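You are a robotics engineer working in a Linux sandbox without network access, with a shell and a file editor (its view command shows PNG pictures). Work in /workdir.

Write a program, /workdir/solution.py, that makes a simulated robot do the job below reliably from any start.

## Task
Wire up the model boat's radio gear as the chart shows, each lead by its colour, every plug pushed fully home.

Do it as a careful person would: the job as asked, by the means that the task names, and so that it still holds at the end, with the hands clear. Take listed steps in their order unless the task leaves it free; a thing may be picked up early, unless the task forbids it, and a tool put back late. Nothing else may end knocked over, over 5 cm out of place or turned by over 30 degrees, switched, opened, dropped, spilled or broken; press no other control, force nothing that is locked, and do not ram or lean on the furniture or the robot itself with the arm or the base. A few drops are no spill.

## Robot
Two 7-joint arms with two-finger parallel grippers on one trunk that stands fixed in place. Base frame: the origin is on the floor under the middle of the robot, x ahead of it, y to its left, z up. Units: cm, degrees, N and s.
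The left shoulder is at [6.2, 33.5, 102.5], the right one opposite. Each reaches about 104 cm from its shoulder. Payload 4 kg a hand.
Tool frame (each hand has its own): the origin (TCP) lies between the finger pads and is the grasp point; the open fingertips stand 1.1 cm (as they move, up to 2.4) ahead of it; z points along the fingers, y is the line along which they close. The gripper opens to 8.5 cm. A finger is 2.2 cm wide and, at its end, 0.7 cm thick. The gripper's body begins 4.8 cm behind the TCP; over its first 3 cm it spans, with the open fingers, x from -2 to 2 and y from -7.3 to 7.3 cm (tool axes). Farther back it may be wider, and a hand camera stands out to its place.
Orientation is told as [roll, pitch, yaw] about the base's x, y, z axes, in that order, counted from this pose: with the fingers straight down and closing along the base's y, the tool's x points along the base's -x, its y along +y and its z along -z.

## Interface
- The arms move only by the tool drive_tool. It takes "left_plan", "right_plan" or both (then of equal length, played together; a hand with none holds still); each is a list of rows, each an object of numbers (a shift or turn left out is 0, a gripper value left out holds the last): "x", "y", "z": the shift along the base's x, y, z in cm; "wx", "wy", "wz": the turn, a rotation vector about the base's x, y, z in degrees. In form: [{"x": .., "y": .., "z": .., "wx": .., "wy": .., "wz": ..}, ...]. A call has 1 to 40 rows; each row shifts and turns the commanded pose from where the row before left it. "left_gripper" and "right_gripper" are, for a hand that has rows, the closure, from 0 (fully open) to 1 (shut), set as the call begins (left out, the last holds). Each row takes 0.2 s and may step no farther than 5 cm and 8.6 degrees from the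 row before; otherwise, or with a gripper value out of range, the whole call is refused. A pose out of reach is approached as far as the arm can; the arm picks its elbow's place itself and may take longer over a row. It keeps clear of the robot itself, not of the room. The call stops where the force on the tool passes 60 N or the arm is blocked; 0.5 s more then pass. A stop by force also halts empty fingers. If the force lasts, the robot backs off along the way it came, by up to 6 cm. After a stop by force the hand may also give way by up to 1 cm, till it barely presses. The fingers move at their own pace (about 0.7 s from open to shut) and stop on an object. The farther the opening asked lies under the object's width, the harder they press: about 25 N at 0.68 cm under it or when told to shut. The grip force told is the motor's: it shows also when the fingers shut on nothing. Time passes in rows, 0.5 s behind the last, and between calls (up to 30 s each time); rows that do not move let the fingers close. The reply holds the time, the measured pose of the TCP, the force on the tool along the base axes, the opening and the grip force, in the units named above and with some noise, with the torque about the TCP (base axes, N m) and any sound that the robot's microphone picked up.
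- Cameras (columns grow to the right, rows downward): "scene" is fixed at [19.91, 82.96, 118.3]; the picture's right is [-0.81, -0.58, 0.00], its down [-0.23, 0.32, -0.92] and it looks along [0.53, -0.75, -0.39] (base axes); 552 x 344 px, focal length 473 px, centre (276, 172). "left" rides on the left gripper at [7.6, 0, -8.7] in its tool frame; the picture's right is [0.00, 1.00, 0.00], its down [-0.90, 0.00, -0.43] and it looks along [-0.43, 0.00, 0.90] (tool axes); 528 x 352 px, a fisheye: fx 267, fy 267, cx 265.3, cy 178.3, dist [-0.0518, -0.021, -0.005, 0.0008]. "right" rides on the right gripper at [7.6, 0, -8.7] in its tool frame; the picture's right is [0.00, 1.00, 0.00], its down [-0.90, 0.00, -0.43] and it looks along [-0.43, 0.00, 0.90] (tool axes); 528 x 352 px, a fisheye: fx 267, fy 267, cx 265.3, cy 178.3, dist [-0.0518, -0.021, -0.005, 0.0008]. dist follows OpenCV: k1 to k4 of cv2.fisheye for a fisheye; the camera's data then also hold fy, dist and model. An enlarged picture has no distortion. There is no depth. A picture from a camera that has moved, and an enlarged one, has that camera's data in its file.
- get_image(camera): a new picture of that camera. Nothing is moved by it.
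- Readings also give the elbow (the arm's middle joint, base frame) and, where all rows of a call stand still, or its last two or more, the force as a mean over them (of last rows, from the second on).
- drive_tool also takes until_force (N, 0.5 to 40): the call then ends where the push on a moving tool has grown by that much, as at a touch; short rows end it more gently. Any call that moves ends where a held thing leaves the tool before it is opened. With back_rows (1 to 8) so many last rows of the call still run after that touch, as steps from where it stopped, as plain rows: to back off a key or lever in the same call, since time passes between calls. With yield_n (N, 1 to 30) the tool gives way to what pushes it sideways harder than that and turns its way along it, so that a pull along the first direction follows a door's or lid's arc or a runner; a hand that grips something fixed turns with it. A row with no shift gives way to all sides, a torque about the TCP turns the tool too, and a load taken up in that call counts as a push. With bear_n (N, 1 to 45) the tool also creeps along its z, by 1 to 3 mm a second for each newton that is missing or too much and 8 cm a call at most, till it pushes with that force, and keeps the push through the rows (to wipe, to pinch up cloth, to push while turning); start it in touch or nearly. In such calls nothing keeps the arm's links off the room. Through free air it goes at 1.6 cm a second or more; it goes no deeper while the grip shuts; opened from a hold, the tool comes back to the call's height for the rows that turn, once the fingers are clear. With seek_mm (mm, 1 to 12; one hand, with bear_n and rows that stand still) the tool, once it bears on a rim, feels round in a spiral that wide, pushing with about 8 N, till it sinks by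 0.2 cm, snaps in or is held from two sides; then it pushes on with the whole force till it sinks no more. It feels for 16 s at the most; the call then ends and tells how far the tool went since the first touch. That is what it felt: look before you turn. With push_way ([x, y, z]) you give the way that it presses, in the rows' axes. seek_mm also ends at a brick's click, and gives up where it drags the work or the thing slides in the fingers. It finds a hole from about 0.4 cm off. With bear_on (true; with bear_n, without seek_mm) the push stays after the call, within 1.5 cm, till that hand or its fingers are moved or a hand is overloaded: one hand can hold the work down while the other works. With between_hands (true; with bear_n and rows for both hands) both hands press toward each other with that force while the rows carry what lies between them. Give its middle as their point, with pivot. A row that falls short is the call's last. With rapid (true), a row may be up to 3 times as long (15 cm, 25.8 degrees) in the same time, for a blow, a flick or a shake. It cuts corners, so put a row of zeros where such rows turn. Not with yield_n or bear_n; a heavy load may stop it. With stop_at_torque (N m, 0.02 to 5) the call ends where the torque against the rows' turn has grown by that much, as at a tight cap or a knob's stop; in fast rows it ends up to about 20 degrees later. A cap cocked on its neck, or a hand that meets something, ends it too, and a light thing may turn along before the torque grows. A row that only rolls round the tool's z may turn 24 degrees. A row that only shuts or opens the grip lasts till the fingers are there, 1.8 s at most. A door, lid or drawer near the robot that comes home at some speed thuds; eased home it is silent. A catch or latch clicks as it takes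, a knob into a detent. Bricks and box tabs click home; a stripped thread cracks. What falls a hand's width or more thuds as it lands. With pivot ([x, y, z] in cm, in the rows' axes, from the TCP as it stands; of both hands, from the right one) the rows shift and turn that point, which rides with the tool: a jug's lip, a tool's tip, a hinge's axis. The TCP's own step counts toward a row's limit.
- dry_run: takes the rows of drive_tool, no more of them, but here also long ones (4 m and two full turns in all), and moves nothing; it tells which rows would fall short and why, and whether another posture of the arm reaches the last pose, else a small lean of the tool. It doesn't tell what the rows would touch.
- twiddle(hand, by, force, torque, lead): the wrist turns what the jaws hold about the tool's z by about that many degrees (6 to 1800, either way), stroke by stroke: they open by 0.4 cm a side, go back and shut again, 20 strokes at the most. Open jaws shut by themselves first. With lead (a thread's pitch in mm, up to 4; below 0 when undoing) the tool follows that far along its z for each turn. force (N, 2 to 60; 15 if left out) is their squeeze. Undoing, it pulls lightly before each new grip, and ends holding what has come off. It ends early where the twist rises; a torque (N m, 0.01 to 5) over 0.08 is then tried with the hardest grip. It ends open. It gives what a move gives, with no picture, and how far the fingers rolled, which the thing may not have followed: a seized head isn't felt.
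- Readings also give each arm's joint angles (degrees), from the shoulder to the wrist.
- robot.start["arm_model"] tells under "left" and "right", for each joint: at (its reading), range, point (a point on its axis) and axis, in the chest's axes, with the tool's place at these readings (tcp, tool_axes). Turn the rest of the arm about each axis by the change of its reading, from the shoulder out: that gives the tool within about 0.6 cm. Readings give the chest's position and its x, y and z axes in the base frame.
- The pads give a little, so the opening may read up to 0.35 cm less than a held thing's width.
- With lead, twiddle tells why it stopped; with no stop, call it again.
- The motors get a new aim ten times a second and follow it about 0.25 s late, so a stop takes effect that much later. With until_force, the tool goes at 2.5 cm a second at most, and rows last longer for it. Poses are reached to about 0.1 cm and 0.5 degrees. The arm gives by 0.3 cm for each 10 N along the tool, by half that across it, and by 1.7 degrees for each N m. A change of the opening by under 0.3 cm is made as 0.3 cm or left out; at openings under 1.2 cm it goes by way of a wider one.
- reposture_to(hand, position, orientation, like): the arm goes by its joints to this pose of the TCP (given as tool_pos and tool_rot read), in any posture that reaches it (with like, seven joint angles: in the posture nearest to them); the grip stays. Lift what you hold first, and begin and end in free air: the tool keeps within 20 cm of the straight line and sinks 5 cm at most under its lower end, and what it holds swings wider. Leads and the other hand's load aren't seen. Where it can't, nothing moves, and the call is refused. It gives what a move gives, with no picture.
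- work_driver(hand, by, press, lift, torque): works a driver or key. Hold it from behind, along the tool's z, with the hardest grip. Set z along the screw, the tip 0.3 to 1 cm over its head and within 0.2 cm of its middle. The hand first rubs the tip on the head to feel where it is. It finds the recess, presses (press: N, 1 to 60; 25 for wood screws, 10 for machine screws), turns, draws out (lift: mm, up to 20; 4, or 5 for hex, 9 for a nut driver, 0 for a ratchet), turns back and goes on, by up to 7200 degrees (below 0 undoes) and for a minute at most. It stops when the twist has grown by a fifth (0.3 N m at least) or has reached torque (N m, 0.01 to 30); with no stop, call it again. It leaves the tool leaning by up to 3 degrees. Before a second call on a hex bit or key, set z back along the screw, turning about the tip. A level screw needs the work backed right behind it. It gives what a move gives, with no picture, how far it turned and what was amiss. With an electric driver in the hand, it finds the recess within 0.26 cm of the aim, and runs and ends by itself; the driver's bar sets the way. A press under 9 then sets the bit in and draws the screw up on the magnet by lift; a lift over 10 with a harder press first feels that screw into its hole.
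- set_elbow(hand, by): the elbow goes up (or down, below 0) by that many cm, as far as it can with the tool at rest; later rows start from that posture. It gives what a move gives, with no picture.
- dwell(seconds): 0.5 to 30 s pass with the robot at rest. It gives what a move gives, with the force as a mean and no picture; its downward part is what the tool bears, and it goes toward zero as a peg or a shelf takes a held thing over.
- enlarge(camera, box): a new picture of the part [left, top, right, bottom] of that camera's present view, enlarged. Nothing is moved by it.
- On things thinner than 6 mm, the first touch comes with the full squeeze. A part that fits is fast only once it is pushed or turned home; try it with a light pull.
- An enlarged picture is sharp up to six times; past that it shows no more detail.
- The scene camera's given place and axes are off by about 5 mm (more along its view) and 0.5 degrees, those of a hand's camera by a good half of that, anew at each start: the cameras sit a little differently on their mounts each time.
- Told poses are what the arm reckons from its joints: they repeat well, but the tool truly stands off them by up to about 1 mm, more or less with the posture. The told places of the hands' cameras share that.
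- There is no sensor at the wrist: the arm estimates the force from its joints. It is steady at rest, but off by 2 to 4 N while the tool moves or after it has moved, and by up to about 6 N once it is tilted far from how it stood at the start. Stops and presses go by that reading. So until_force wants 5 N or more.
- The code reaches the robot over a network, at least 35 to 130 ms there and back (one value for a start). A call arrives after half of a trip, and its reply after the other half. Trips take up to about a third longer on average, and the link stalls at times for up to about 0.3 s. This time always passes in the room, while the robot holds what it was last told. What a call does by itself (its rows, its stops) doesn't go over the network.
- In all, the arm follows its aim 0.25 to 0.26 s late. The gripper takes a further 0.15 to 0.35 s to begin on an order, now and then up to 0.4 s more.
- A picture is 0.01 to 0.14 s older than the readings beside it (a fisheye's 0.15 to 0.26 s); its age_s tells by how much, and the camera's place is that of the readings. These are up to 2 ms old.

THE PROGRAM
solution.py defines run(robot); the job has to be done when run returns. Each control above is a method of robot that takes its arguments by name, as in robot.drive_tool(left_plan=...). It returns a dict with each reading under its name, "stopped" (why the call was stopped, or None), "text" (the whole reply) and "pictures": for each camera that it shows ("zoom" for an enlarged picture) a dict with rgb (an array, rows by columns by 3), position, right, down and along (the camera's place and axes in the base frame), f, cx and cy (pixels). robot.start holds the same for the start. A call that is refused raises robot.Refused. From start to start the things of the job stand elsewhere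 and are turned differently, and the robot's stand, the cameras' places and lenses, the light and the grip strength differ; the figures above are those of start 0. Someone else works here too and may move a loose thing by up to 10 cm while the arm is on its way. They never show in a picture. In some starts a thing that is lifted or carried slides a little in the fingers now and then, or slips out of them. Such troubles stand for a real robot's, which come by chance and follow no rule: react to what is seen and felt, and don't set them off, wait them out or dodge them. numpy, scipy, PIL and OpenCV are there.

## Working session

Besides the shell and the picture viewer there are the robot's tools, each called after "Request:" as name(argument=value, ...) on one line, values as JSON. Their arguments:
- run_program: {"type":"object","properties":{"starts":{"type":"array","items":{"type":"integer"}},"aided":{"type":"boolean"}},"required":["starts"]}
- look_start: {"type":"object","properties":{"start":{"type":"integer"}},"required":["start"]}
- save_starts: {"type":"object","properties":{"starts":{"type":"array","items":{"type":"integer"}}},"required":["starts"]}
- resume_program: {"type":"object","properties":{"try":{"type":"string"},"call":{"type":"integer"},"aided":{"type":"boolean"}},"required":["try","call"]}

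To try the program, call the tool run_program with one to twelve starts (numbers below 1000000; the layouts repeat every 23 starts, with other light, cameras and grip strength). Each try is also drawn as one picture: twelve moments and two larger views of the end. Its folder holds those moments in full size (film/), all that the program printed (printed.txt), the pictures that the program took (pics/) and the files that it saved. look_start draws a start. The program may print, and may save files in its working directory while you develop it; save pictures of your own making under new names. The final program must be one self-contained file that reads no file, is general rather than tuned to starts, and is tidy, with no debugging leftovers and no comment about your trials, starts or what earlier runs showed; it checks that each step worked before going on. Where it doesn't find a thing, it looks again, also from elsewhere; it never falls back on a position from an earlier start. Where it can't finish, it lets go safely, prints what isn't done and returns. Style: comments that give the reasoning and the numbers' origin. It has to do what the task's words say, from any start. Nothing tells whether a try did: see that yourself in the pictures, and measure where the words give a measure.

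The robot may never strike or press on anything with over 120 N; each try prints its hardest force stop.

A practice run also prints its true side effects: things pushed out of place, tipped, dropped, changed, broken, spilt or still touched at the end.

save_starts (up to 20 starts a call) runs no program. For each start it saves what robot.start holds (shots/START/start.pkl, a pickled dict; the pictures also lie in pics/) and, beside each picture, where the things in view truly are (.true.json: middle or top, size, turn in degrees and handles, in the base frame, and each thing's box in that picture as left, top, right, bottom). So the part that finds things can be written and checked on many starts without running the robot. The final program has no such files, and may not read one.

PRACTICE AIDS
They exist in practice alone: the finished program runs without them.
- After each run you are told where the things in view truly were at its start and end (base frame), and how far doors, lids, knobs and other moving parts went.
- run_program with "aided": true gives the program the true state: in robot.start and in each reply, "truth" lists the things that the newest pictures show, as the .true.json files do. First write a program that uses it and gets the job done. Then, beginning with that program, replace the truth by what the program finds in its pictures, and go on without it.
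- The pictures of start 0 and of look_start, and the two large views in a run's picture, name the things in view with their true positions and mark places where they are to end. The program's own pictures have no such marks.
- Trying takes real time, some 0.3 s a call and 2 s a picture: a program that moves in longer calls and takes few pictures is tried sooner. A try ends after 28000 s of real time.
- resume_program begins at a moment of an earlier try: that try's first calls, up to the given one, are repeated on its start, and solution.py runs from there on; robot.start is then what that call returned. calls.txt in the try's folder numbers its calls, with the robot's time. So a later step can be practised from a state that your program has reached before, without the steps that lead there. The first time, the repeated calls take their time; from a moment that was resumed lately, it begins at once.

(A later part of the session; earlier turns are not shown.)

Request:
run_program(starts=[148,149,150,151,152,153,154,155,156,157,158,159])

```text
start 148: the program ran to its end; ended at 1267 s after 725 calls; force stops 0; side effects: none; picture: runs/042_start148/film.png
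truly, at the start (base frame, cm): red lead middle [84.8, 30.8, 74.2]; red plug middle [75.5, 31.5, 74.6], turned -77.0 degrees; red plug middle [76.8, 26.1, 74.6], turned -77.0 degrees; orange lead middle [81.5, 41.3, 74.2]; orange plug middle [72.2, 41.4, 74.6], turned -74.0 degrees; orange plug middle [73.7, 36.1, 74.6], turned -74.0 degrees; blue lead middle [81.0, 16.3, 74.2]; blue plug middle [71.6, 15.8, 74.6], turned -70.0 degrees; blue plug middle [73.6, 10.6, 74.6], turned -70.0 degrees; yellow lead middle [89.3, -13.5, 74.2]; yellow plug middle [83.0, -11.2, 74.6], turned -98.0 degrees; yellow plug middle [82.3, -16.7, 74.6], turned -98.0 degrees; green lead middle [80.5, -29.3, 74.2]; green plug middle [73.8, -22.4, 74.6], turned -118.0 degrees; green plug middle [71.1, -27.3, 74.6], turned -119.0 degrees; white lead middle [87.0, 0.2, 74.2]
truly, at the end (base frame, cm): red lead middle [66.0, 36.9, 82.9]; red plug middle [60.8, 40.2, 79.5], turned -96.0 degrees; red plug middle [60.8, 32.8, 79.1], turned -15.0 degrees; orange lead middle [58.0, 21.8, 82.3]; orange plug middle [60.8, 28.4, 79.1], turned -82.0 degrees; orange plug middle [60.8, 22.2, 79.1], turned 17.0 degrees; blue lead middle [65.8, 13.1, 83.4]; blue plug middle [60.8, 17.8, 79.1], turned -87.0 degrees; blue plug middle [60.8, 6.0, 79.5], turned -55.0 degrees; yellow lead middle [58.4, 9.1, 81.1]; yellow plug middle [60.8, 13.4, 78.9], turned 40.0 degrees; yellow plug middle [60.8, -1.4, 78.7], turned -87.0 degrees; green lead middle [57.5, -9.9, 79.9]; green plug middle [60.8, -5.8, 78.7], turned 159.0 degrees; green plug middle [60.8, -17.6, 79.3], turned -87.0 degrees; white lead middle [65.4, -18.9, 82.9]
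setback: the white plug does not go into RECEIVER LIGHT

start 149: the program ran to its end; ended at 1451 s after 791 calls; force stops 0; side effects: none; picture: runs/042_start149/film.png
truly, at the start (base frame, cm): red lead middle [87.8, 6.3, 75.7]; red plug middle [80.9, 12.6, 74.6], turned -108.0 degrees; red plug middle [79.2, 7.2, 74.6], turned -108.0 degrees; orange lead middle [76.7, 35.9, 74.2]; orange plug middle [67.7, 33.3, 74.6], turned -57.0 degrees; orange plug middle [70.8, 28.6, 74.6], turned -57.0 degrees; blue lead middle [81.7, 12.5, 74.2]; blue plug middle [72.8, 15.7, 74.6], turned -93.0 degrees; blue plug middle [72.6, 10.1, 74.6], turned -93.0 degrees; yellow lead middle [85.7, -31.1, 74.2]; yellow plug middle [76.7, -27.6, 74.6], turned -96.0 degrees; yellow plug middle [76.6, -33.1, 74.6], turned -94.0 degrees; green lead middle [83.6, -42.5, 74.2]; green plug middle [75.4, -37.6, 74.6], turned -105.0 degrees; green plug middle [74.0, -42.9, 74.6], turned -105.0 degrees; white lead middle [84.9, -17.2, 74.2]
truly, at the end (base frame, cm): red lead middle [65.4, 21.7, 82.4]; red plug middle [60.8, 17.8, 79.1], turned -98.0 degrees; red plug middle [60.9, 25.2, 79.6], turned -11.0 degrees; orange lead middle [62.7, 6.3, 81.1]; orange plug middle [60.8, 7.2, 79.1], turned -172.0 degrees; orange plug middle [60.8, 13.4, 79.1], turned -102.0 degrees; blue lead middle [61.7, -6.6, 80.9]; blue plug middle [60.8, -9.0, 79.5], turned -179.0 degrees; blue plug middle [60.8, 2.8, 79.1], turned -111.0 degrees; yellow lead middle [62.4, -6.6, 81.0]; yellow plug middle [60.8, -16.4, 78.7], turned -77.0 degrees; yellow plug middle [60.8, -1.6, 78.9], turned -21.0 degrees; green lead middle [64.9, -27.7, 81.8]; green plug middle [60.8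, -32.6, 79.3], turned -118.0 degrees; green plug middle [60.8, -20.8, 78.7], turned -87.0 degrees; white lead middle [64.2, -32.7, 84.0]

start 150: the program ran to its end; ended at 1166 s after 684 calls; force stops 0; side effects: none; picture: runs/042_start150/film.png
truly, at the start (base frame, cm): red lead middle [86.8, 20.9, 74.2]; red plug middle [79.4, 22.6, 74.6], turned -94.0 degrees; red plug middle [79.1, 17.1, 74.6], turned -94.0 degrees; orange lead middle [80.7, 34.2, 74.2]; orange plug middle [73.8, 40.5, 74.6], turned -115.0 degrees; orange plug middle [71.5, 35.5, 74.6], turned -115.0 degrees; blue lead middle [82.1, 1.1, 74.2]; blue plug middle [76.2, 8.3, 74.6], turned -124.0 degrees; blue plug middle [73.1, 3.7, 74.6], turned -124.0 degrees; yellow lead middle [85.4, -16.8, 74.2]; yellow plug middle [76.9, -12.4, 74.6], turned -100.0 degrees; yellow plug middle [75.9, -17.9, 74.6], turned -100.0 degrees; green lead middle [82.8, -34.3, 74.2]; green plug middle [73.7, -31.5, 74.6], turned -91.0 degrees; green plug middle [73.6, -37.0, 74.6], turned -91.0 degrees; white lead middle [82.6, -8.1, 74.2]
truly, at the end (base frame, cm): red lead middle [62.4, 34.6, 82.5]; red plug middle [60.8, 27.8, 79.1], turned -74.0 degrees; red plug middle [60.8, 35.2, 79.5], turned -75.0 degrees; orange lead middle [63.4, 16.6, 83.1]; orange plug middle [60.8, 17.2, 79.1], turned -145.0 degrees; orange plug middle [60.8, 23.4, 79.1], turned -93.0 degrees; blue lead middle [65.5, 7.2, 80.5]; blue plug middle [60.8, 12.8, 79.1], turned -101.0 degrees; blue plug middle [60.8, 1.0, 79.5], turned -59.0 degrees; yellow lead middle [63.2, 3.5, 81.5]; yellow plug middle [60.8, -6.4, 78.7], turned -71.0 degrees; yellow plug middle [60.8, 8.4, 78.9], turned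 -20.0 degrees; green lead middle [64.5, -14.2, 83.0]; green plug middle [60.8, -22.6, 79.3], turned -84.0 degrees; green plug middle [60.8, -10.8, 78.7], turned -27.0 degrees; white lead middle [65.1, -22.9, 81.3]

start 151: the program ran to its end; ended at 1362 s after 750 calls; force stops 0; side effects: none; picture: runs/042_start151/film.png
truly, at the start (base frame, cm): red lead middle [81.9, 22.7, 74.2]; red plug middle [72.6, 21.9, 74.6], turned -68.0 degrees; red plug middle [74.7, 16.8, 74.6], turned -68.0 degrees; orange lead middle [87.4, 31.0, 74.2]; orange plug middle [81.9, 38.5, 74.6], turned -126.0 degrees; orange plug middle [78.6, 34.1, 74.6], turned -126.0 degrees; blue lead middle [81.0, 6.6, 74.2]; blue plug middle [72.5, 10.5, 74.6], turned -98.0 degrees; blue plug middle [71.8, 5.0, 74.6], turned -98.0 degrees; yellow lead middle [83.8, -24.8, 74.2]; yellow plug middle [78.2, -17.0, 74.6], turned -128.0 degrees; yellow plug middle [74.8, -21.4, 74.6], turned -128.0 degrees; green lead middle [77.9, -40.2, 74.2]; green plug middle [71.5, -33.1, 74.6], turned -121.0 degrees; green plug middle [68.6, -37.9, 74.6], turned -121.0 degrees; white lead middle [83.1, -14.1, 74.2]
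truly, at the end (base frame, cm): red lead middle [64.2, 34.2, 81.7]; red plug middle [60.8, 27.8, 79.1], turned -73.0 degrees; red plug middle [60.8, 35.2, 79.5], turned -57.0 degrees; orange lead middle [63.6, 16.9, 81.9]; orange plug middle [60.8, 17.2, 79.1], turned -137.0 degrees; orange plug middle [60.8, 23.4, 79.1], turned -85.0 degrees; blue lead middle [66.0, 7.9, 82.7]; blue plug middle [60.8, 12.8, 79.1], turned -83.0 degrees; blue plug middle [60.8, 1.0, 79.5], turned -61.0 degrees; yellow lead middle [56.9, 2.8, 81.4]; yellow plug middle [60.8, 8.4, 78.9], turned 168.0 degrees; yellow plug middle [60.8, -6.4, 78.7], turned -85.0 degrees; green lead middle [63.8, -14.7, 80.3]; green plug middle [60.8, -22.6, 79.3], turned -100.0 degrees; green plug middle [60.8, -10.8, 78.7], turned -11.0 degrees; white lead middle [63.7, -24.8, 80.8]

start 152: the program ran to its end; ended at 1234 s after 690 calls; force stops 0; side effects: none; picture: runs/042_start152/film.png
truly, at the start (base frame, cm): red lead middle [84.5, 28.9, 74.2]; red plug middle [75.3, 26.9, 74.6], turned -60.0 degrees; red plug middle [78.1, 22.1, 74.6], turned -60.0 degrees; orange lead middle [87.6, 39.2, 74.2]; orange plug middle [79.2, 43.4, 74.6], turned -99.0 degrees; orange plug middle [78.4, 37.9, 74.6], turned -99.0 degrees; blue lead middle [81.3, 12.7, 74.2]; blue plug middle [72.2, 14.8, 74.6], turned -86.0 degrees; blue plug middle [72.6, 9.2, 74.6], turned -86.0 degrees; yellow lead middle [83.9, -17.8, 74.3]; yellow plug middle [77.1, -11.2, 74.6], turned -116.0 degrees; yellow plug middle [74.4, -16.2, 74.6], turned -115.0 degrees; green lead middle [84.1, -22.4, 74.3]; green plug middle [74.7, -20.8, 74.6], turned -86.0 degrees; green plug middle [75.4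, -26.2, 74.6], turned -83.0 degrees; white lead middle [84.8, -3.8, 74.2]
truly, at the end (base frame, cm): red lead middle [64.1, 39.1, 81.7]; red plug middle [60.8, 32.8, 79.1], turned -104.0 degrees; red plug middle [60.8, 40.2, 79.5], turned -46.0 degrees; orange lead middle [64.0, 22.3, 81.8]; orange plug middle [60.8, 22.2, 79.1], turned -138.0 degrees; orange plug middle [60.8, 28.4, 79.1], turned -75.0 degrees; blue lead middle [65.4, 12.8, 80.9]; blue plug middle [60.8, 17.8, 79.1], turned -97.0 degrees; blue plug middle [60.8, 6.0, 79.5], turned -53.0 degrees; yellow lead middle [63.9, 7.7, 80.9]; yellow plug middle [60.8, -1.4, 78.7], turned -82.0 degrees; yellow plug middle [60.8, 13.4, 78.9], turned -20.0 degrees; green lead middle [65.0, -11.6, 79.8]; green plug middle [60.8, -5.8, 78.7], turned -64.0 degrees; green plug middle [60.8, -17.6, 79.3], turned -40.0 degrees; white lead middle [64.2, -19.5, 81.1]

start 153: the program ran to its end; ended at 1455 s after 803 calls; force stops 0; side effects: none; picture: runs/042_start153/film.png
truly, at the start (base frame, cm): red lead middle [82.0, 20.1, 74.2]; red plug middle [74.9, 26.2, 74.6], turned -113.0 degrees; red plug middle [72.7, 21.1, 74.6], turned -114.0 degrees; orange lead middle [80.6, 34.8, 74.2]; orange plug middle [71.4, 36.4, 74.6], turned -82.0 degrees; orange plug middle [72.1, 30.9, 74.6], turned -82.0 degrees; blue lead middle [84.6, 6.9, 74.2]; blue plug middle [77.6, 13.2, 74.6], turned -115.0 degrees; blue plug middle [75.3, 8.2, 74.6], turned -115.0 degrees; yellow lead middle [85.8, -18.6, 74.2]; yellow plug middle [77.2, -16.3, 74.6], turned -94.0 degrees; yellow plug middle [76.8, -21.8, 74.6], turned -94.0 degrees; green lead middle [84.5, -31.1, 74.2]; green plug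 middle [75.5, -28.0, 74.6], turned -92.0 degrees; green plug middle [75.3, -33.5, 74.6], turned -92.0 degrees; white lead middle [83.8, -3.6, 74.2]
truly, at the end (base frame, cm): red lead middle [65.5, 31.1, 81.9]; red plug middle [60.8, 35.2, 79.5], turned 180.0 degrees; red plug middle [60.8, 27.8, 79.1], turned -74.0 degrees; orange lead middle [66.1, 21.3, 83.2]; orange plug middle [60.8, 23.4, 79.1], turned -75.0 degrees; orange plug middle [60.8, 17.2, 79.1], turned -41.0 degrees; blue lead middle [65.4, 5.2, 81.2]; blue plug middle [60.8, 12.8, 79.1], turned -159.0 degrees; blue plug middle [60.8, 1.0, 79.5], turned -115.0 degrees; yellow lead middle [62.3, 3.7, 80.6]; yellow plug middle [60.8, -6.4, 78.7], turned -74.0 degrees; yellow plug middle [60.8, 8.4, 78.9], turned -12.0 degrees; green lead middle [63.8, -14.8, 80.2]; green plug middle [60.8, -22.6, 79.3], turned -89.0 degrees; green plug middle [60.8, -10.8, 78.7], turned -13.0 degrees; white lead middle [62.5, -21.5, 81.0]

start 154: the program ran to its end; ended at 1901 s after 968 calls; force stops 0; side effects: none; picture: runs/042_start154/film.png
truly, at the start (base frame, cm): red lead middle [81.2, 22.3, 74.2]; red plug middle [72.0, 22.7, 74.6], turned -79.0 degrees; red plug middle [73.2, 17.3, 74.6], turned -72.0 degrees; orange lead middle [83.8, 31.6, 74.2]; orange plug middle [74.6, 32.9, 74.6], turned -81.0 degrees; orange plug middle [75.5, 27.5, 74.6], turned -81.0 degrees; blue lead middle [82.2, 13.3, 74.2]; blue plug middle [72.7, 13.0, 74.6], turned -73.0 degrees; blue plug middle [74.8, 7.8, 74.6], turned -68.0 degrees; yellow lead middle [88.0, -13.0, 74.3]; yellow plug middle [81.8, -5.6, 74.6], turned -92.0 degrees; yellow plug middle [81.6, -11.2, 74.6],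 turned -92.0 degrees; green lead middle [81.4, -24.8, 74.2]; green plug middle [71.9, -25.0, 74.6], turned -72.0 degrees; green plug middle [73.6, -30.3, 74.6], turned -72.0 degrees; white lead middle [82.1, -3.3, 74.2]
truly, at the end (base frame, cm): red lead middle [64.3, 34.1, 81.9]; red plug middle [60.8, 27.8, 79.1], turned -72.0 degrees; red plug middle [60.8, 35.2, 79.5], turned -56.0 degrees; orange lead middle [62.8, 24.2, 81.5]; orange plug middle [60.8, 17.2, 79.1], turned -93.0 degrees; orange plug middle [60.8, 23.4, 79.1], turned -40.0 degrees; blue lead middle [64.2, 6.0, 80.2]; blue plug middle [60.9, 12.8, 79.1], turned -101.0 degrees; blue plug middle [60.8, 1.0, 79.5], turned -50.0 degrees; yellow lead middle [64.9, -0.2, 82.3]; yellow plug middle [60.8, 8.4, 78.9], turned -76.0 degrees; yellow plug middle [60.8, -6.4, 78.7], turned 82.0 degrees; green lead middle [64.1, -15.2, 80.4]; green plug middle [60.8, -22.6, 79.3], turned -89.0 degrees; green plug middle [60.8, -10.8, 78.7], turned -26.0 degrees; white lead middle [64.1, -22.3, 83.9]
setback: there is no free place for the blue plug
setback: there is no free place for the blue plug

start 155: the program ran to its end; ended at 1337 s after 773 calls; force stops 0; side effects: none; picture: runs/042_start155/film.png
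truly, at the start (base frame, cm): red lead middle [83.1, 32.8, 74.4]; red plug middle [73.8, 33.0, 74.6], turned -73.0 degrees; red plug middle [75.3, 27.6, 74.6], turned -74.0 degrees; orange lead middle [80.2, 38.5, 74.2]; orange plug middle [72.7, 44.1, 74.6], turned -110.0 degrees; orange plug middle [70.9, 38.9, 74.6], turned -110.0 degrees; blue lead middle [81.7, 14.0, 74.2]; blue plug middle [73.4, 18.4, 74.6], turned -101.0 degrees; blue plug middle [72.4, 13.0, 74.6], turned -101.0 degrees; yellow lead middle [87.5, -7.9, 74.2]; yellow plug middle [79.7, -4.6, 74.6], turned -97.0 degrees; yellow plug middle [79.0, -10.0, 74.6], turned -97.0 degrees; green lead middle [86.5, -18.8, 74.2]; green plug middle [76.9, -19.5, 74.6], turned -69.0 degrees; green plug middle [79.0, -24.7, 74.6], turned -69.0 degrees; white lead middle [80.7, 1.9, 74.2]
truly, at the end (base frame, cm): red lead middle [63.2, 45.1, 81.6]; red plug middle [60.8, 37.8, 79.1], turned -95.0 degrees; red plug middle [60.8, 45.2, 79.5], turned -45.0 degrees; orange lead middle [64.5, 28.0, 82.1]; orange plug middle [60.8, 27.2, 79.1], turned -124.0 degrees; orange plug middle [60.8, 33.4, 79.1], turned -70.0 degrees; blue lead middle [66.0, 18.0, 82.9]; blue plug middle [60.8, 22.8, 79.1], turned -76.0 degrees; blue plug middle [60.8, 11.0, 79.5], turned -47.0 degrees; yellow lead middle [58.0, 13.9, 80.8]; yellow plug middle [60.8, 18.4, 78.9], turned 134.0 degrees; yellow plug middle [60.8, 3.6, 78.7], turned -96.0 degrees; green lead middle [62.2, -3.6, 80.9]; green plug middle [60.8, -12.6, 79.3], turned -79.0 degrees; green plug middle [60.8, -0.8, 78.7], turned -23.0 degrees; white lead middle [63.9, -14.5, 81.0]

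start 156: the program ran to its end; ended at 1626 s after 890 calls; force stops 0; side effects: none; picture: runs/042_start156/film.png
truly, at the start (base frame, cm): red lead middle [81.4, 25.8, 74.3]; red plug middle [75.7, 33.0, 74.6], turned -125.0 degrees; red plug middle [72.3, 28.7, 74.7], turned -123.0 degrees; orange lead middle [80.5, 40.8, 74.2]; orange plug middle [72.3, 45.2, 74.6], turned -101.0 degrees; orange plug middle [71.2, 39.8, 74.6], turned -101.0 degrees; blue lead middle [80.5, 23.2, 74.3]; blue plug middle [71.0, 22.3, 74.7], turned -67.0 degrees; blue plug middle [73.4, 17.4, 74.7], turned -70.0 degrees; yellow lead middle [81.7, -9.1, 74.2]; yellow plug middle [72.2, -8.4, 74.6], turned -78.0 degrees; yellow plug middle [73.4, -13.8, 74.6], turned -78.0 degrees; green lead middle [90.5, -18.6, 74.2]; green plug middle [81.2, -16.3, 74.6], turned -87.0 degrees; green plug middle [81.4, -21.8, 74.6], turned -87.0 degrees; white lead middle [82.0, 5.3, 74.2]
truly, at the end (base frame, cm): red lead middle [63.3, 45.0, 81.5]; red plug middle [60.8, 37.8, 79.1], turned -92.0 degrees; red plug middle [60.9, 45.1, 79.6], turned -40.0 degrees; orange lead middle [64.5, 27.9, 82.2]; orange plug middle [60.8, 27.2, 79.1], turned -126.0 degrees; orange plug middle [60.8, 33.4, 79.1], turned -73.0 degrees; blue lead middle [65.8, 16.8, 81.4]; blue plug middle [60.8, 22.8, 79.1], turned -121.0 degrees; blue plug middle [60.8, 11.0, 79.5], turned -98.0 degrees; yellow lead middle [64.5, 12.5, 81.6]; yellow plug middle [60.8, 3.6, 78.7], turned -67.0 degrees; yellow plug middle [60.8, 18.4, 78.9], turned -40.0 degrees; green lead middle [64.8, -6.4, 81.3]; green plug middle [60.8, -12.6, 79.3], turned -84.0 degrees; green plug middle [60.8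, -0.8, 78.7], turned 14.0 degrees; white lead middle [62.9, -11.0, 80.7]

start 157: the program ran to its end; ended at 1482 s after 832 calls; force stops 0; side effects: none; picture: runs/042_start157/film.png
truly, at the start (base frame, cm): red lead middle [81.9, 22.7, 74.4]; red plug middle [72.6, 22.4, 74.6], turned -71.0 degrees; red plug middle [74.2, 17.2, 74.6], turned -73.0 degrees; orange lead middle [80.5, 27.3, 74.2]; orange plug middle [75.4, 34.9, 74.6], turned -127.0 degrees; orange plug middle [71.6, 30.8, 74.6], turned -128.0 degrees; blue lead middle [82.3, 5.2, 74.2]; blue plug middle [74.8, 10.8, 74.6], turned -109.0 degrees; blue plug middle [72.9, 5.6, 74.6], turned -110.0 degrees; yellow lead middle [84.1, -20.3, 74.2]; yellow plug middle [76.1, -15.0, 74.6], turned -107.0 degrees; yellow plug middle [74.5, -20.3, 74.6], turned -107.0 degrees; green lead middle [92.9, -28.0, 74.2]; green plug middle [83.5, -26.1, 74.6], turned -60.0 degrees; green plug middle [86.3, -30.9, 74.6], turned -60.0 degrees; white lead middle [85.3, -3.7, 74.2]
truly, at the end (base frame, cm): red lead middle [64.0, 34.2, 81.6]; red plug middle [60.8, 27.8, 79.1], turned -85.0 degrees; red plug middle [60.8, 35.2, 79.5], turned -57.0 degrees; orange lead middle [63.6, 16.8, 83.2]; orange plug middle [60.8, 17.2, 79.1], turned -149.0 degrees; orange plug middle [60.8, 23.4, 79.1], turned -84.0 degrees; blue lead middle [66.0, 7.4, 82.3]; blue plug middle [60.8, 12.8, 79.1], turned -96.0 degrees; blue plug middle [60.8, 1.0, 79.5], turned -60.0 degrees; yellow lead middle [56.9, 2.8, 81.6]; yellow plug middle [60.8, 8.4, 78.9], turned 177.0 degrees; yellow plug middle [60.8, -6.4, 78.7], turned -83.0 degrees; green lead middle [57.5, -16.1, 80.2]; green plug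 middle [60.8, -10.8, 78.7], turned 110.0 degrees; green plug middle [60.8, -22.6, 79.3], turned -99.0 degrees; white lead middle [63.7, -22.3, 84.7]

start 158: the program ran to its end; ended at 1165 s after 664 calls; force stops 0; side effects: none; picture: runs/042_start158/film.png
truly, at the start (base frame, cm): red lead middle [84.6, 21.0, 74.2]; red plug middle [75.6, 23.4, 74.6], turned -88.0 degrees; red plug middle [75.8, 17.9, 74.6], turned -88.0 degrees; orange lead middle [88.7, 35.9, 74.2]; orange plug middle [79.3, 35.5, 74.6], turned -70.0 degrees; orange plug middle [81.2, 30.3, 74.6], turned -71.0 degrees; blue lead middle [80.9, 8.1, 74.2]; blue plug middle [71.6, 9.2, 74.6], turned -80.0 degrees; blue plug middle [72.6, 3.8, 74.6], turned -80.0 degrees; yellow lead middle [80.9, -10.3, 74.2]; yellow plug middle [71.9, -13.6, 74.6], turned -53.0 degrees; yellow plug middle [75.3, -18.0, 74.6], turned -53.0 degrees; green lead middle [86.4, -31.8, 74.2]; green plug middle [76.8, -31.7, 74.6], turned -74.0 degrees; green plug middle [78.4, -37.0, 74.6], turned -74.0 degrees; white lead middle [86.7, -3.9, 74.8]
truly, at the end (base frame, cm): red lead middle [63.9, 34.4, 81.7]; red plug middle [60.8, 27.8, 79.1], turned -68.0 degrees; red plug middle [60.8, 35.2, 79.5], turned -60.0 degrees; orange lead middle [58.2, 16.7, 82.0]; orange plug middle [60.8, 23.4, 79.1], turned -71.0 degrees; orange plug middle [60.8, 17.2, 79.1], turned 51.0 degrees; blue lead middle [66.0, 7.9, 83.1]; blue plug middle [60.8, 12.8, 79.1], turned -97.0 degrees; blue plug middle [60.8, 1.0, 79.5], turned -60.0 degrees; yellow lead middle [60.9, 3.2, 81.3]; yellow plug middle [60.8, -6.4, 78.7], turned -65.0 degrees; yellow plug middle [60.8, 8.4, 78.9], turned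 -17.0 degrees; green lead middle [64.0, -14.8, 80.4]; green plug middle [60.8, -22.6, 79.3], turned -84.0 degrees; green plug middle [60.8, -10.8, 78.7], turned -29.0 degrees; white lead middle [64.9, -22.7, 82.9]

start 159: the program ran to its end; ended at 1088 s after 624 calls; force stops 0; side effects: none; picture: runs/042_start159/film.png
truly, at the start (base frame, cm): red lead middle [81.5, 32.7, 74.2]; red plug middle [72.2, 32.3, 74.6], turned -70.0 degrees; red plug middle [74.0, 27.0, 74.6], turned -71.0 degrees; orange lead middle [85.4, 38.9, 74.3]; orange plug middle [77.3, 43.6, 74.6], turned -103.0 degrees; orange plug middle [76.1, 38.2, 74.7], turned -104.0 degrees; blue lead middle [81.6, 20.0, 74.2]; blue plug middle [72.3, 20.8, 74.6], turned -78.0 degrees; blue plug middle [73.4, 15.4, 74.6], turned -78.0 degrees; yellow lead middle [86.5, -15.6, 74.2]; yellow plug middle [78.6, -10.3, 74.6], turned -108.0 degrees; yellow plug middle [76.9, -15.5, 74.6], turned -106.0 degrees; green lead middle [87.4, -22.6, 74.4]; green plug middle [77.8, -22.6, 74.6], turned -74.0 degrees; green plug middle [79.4, -27.9, 74.6], turned -73.0 degrees; white lead middle [83.9, 8.7, 74.2]
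truly, at the end (base frame, cm): red lead middle [63.6, 39.7, 81.5]; red plug middle [60.8, 32.8, 79.1], turned -69.0 degrees; red plug middle [60.8, 40.2, 79.5], turned -48.0 degrees; orange lead middle [64.1, 22.3, 81.9]; orange plug middle [60.8, 22.2, 79.1], turned -135.0 degrees; orange plug middle [60.8, 28.4, 79.1], turned -79.0 degrees; blue lead middle [65.8, 13.3, 83.3]; blue plug middle [60.9, 17.8, 79.1], turned -84.0 degrees; blue plug middle [60.8, 6.0, 79.5], turned -56.0 degrees; yellow lead middle [57.4, 9.2, 80.8]; yellow plug middle [60.8, 13.4, 78.9], turned 160.0 degrees; yellow plug middle [60.8, -1.4, 78.7], turned -85.0 degrees; green lead middle [64.1, -10.1, 80.4]; green plug middle [60.8, -17.6, 79.3], turned -81.0 degrees; green plug middle [60.8, -5.8, 78.7], turned -16.0 degrees; white lead middle [57.5, -20.7, 81.3]
```

```bash
cd /workdir && python3 v/ends.py 042 148,149,150,151,152,153,154,155,156,157,158,159 white 200 6; cat v/ends.py | head -60; for s in 148 149 150 151 152 153 154 155 156 157 158 159; do echo == $s; cat runs/042_start$s/printed.txt; done
```

```text
start148 -0.03 +0.00 +0.00 +0.00 +0.03 +0.03 -0.03 +0.00 -0.06 +0.03 +0.00 -0.06
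start149 +0.00 -0.03 +0.00 +0.00 +0.00 -0.03 -0.06 +0.00 +0.03 +0.00 -0.06 +0.03
start150 +0.00 -0.03 +0.03 +0.03 +0.00 +0.03 +0.00 +0.00 -0.06 +0.06 -0.06 +0.00
start151 +0.00 -0.03 +0.00 +0.00 +0.00 +0.00 +0.00 +0.00 +0.00 +0.00 -0.03 -0.03
start152 +0.00 +0.00 +0.03 +0.00 +0.00 +0.00 -0.03 +0.01 +0.01 -0.01 -0.04 -0.01
start153 +0.03 -0.03 +0.00 +0.00 +0.00 -0.03 +0.03 +0.04 -0.01 +0.01 -0.01 -0.01
start154 -0.01 +0.01 -0.01 +0.04 +0.07 -0.01 +0.01 +0.01 -0.01 +0.01 -0.04 -0.01
start155 -0.03 +0.00 -0.03 +0.00 +0.00 +0.00 +0.03 +0.00 +0.03 +0.00 -0.03 +0.00
start156 +0.03 +0.00 -0.03 -0.03 +0.00 +0.00 -0.03 +0.06 +0.00 +0.03 +0.00 -0.03
start157 +0.00 +0.00 -0.03 -0.03 +0.00 +0.00 +0.00 +0.00 +0.00 +0.03 -0.12 -0.06
start158 -0.03 -0.03 -0.03 +0.03 +0.06 +0.03 +0.06 +0.01 -0.01 +0.01 -0.01 -0.01
start159 +0.00 +0.00 +0.00 +0.00 +0.06 +0.00 +0.00 -0.03 +0.03 +0.03 -0.06 -0.03
"""Last close-up of each socket of a run of the final build, with the measured lift."""
from daz import *
def last_views(d):
    b,m=setup(d); out={}
    for f in files(d)[-45:]:
        j=json.load(open(f[:-4]+'.json'))
        if j['f']<1200 or j['along'][2]>-0.0: continue
        p=pic(f)
        for s in S.SOCKETS:
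            top=b.socket(s); hand='left' if top[1]>0 else 'right'
            v=S.View(p,m[hand]); px=v.project(top+S.UP)
            if 24<np.linalg.norm(top-v.at)<30 and np.linalg.norm(px-np.array(v.rgb.shape[1::-1])/2)<70:
                lift,score=S.find_seat(S.LEAD_OF[s],v,top)
                if s not in out or out[s][2]<0.38 or score>0.38: out[s]=(v,lift,score,top)
    return out
def crop(v,top,text,n=200):
    x,y=v.project(top+S.UP*1.2).astype(int); r=int(v.focal[0]*2.3/27)
    im=cv2.resize(np.ascontiguousarray(v.rgb[max(0,y-r):y+r,max(0,x-r):x+r,::-1]),(n,n))
    cv2.putText(im,text,(2,12),0,0.42,(0,0,0),3); cv2.putText(im,text,(2,12),0,0.42,(0,255,255),1); return im
if __name__=='__main__':
    run=sys.argv[1]; want=sys.argv[3].split(','); n=int(sys.argv[4]); cols=int(sys.argv[5]); ims=[]
    ds=[f'runs/{run}_start{s}' for s in sys.argv[2].split(',')]
    res=list(map(last_views,ds))
    for d,o in zip(ds,res):
        us={h:np.median([0]+[x[1] for x in o.values() if (x[3][1]>0)==h and x[2]>.3]) for h in (True,False)}
        print(d[-8:],' '.join(f"{o[s][1]-us[bool(o[s][3][1]>0)]:+.2f}" if s in o else '  -  ' for s in S.SOCKETS))
        for s in S.SOCKETS:
            if S.LEAD_OF[s] in want: ims.append(crop(o[s][0],o[s][3],d[-3:]+' '+s,n) if s in o else np.zeros((n,n,3),np.uint8))
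    ims+=[np.zeros((n,n,3),np.uint8)]*(-len(ims)%cols)
    cv2.imwrite('v/a.png',np.vstack([np.hstack(ims[i:i+cols]) for i in range(0,len(ims),cols)]))
== 148
setback: the white plug does not go into RECEIVER LIGHT
== 149
== 150
== 151
== 152
== 153
== 154
setback: there is no free place for the blue plug
setback: there is no free place for the blue plug
== 155
== 156
== 157
== 158
== 159
```

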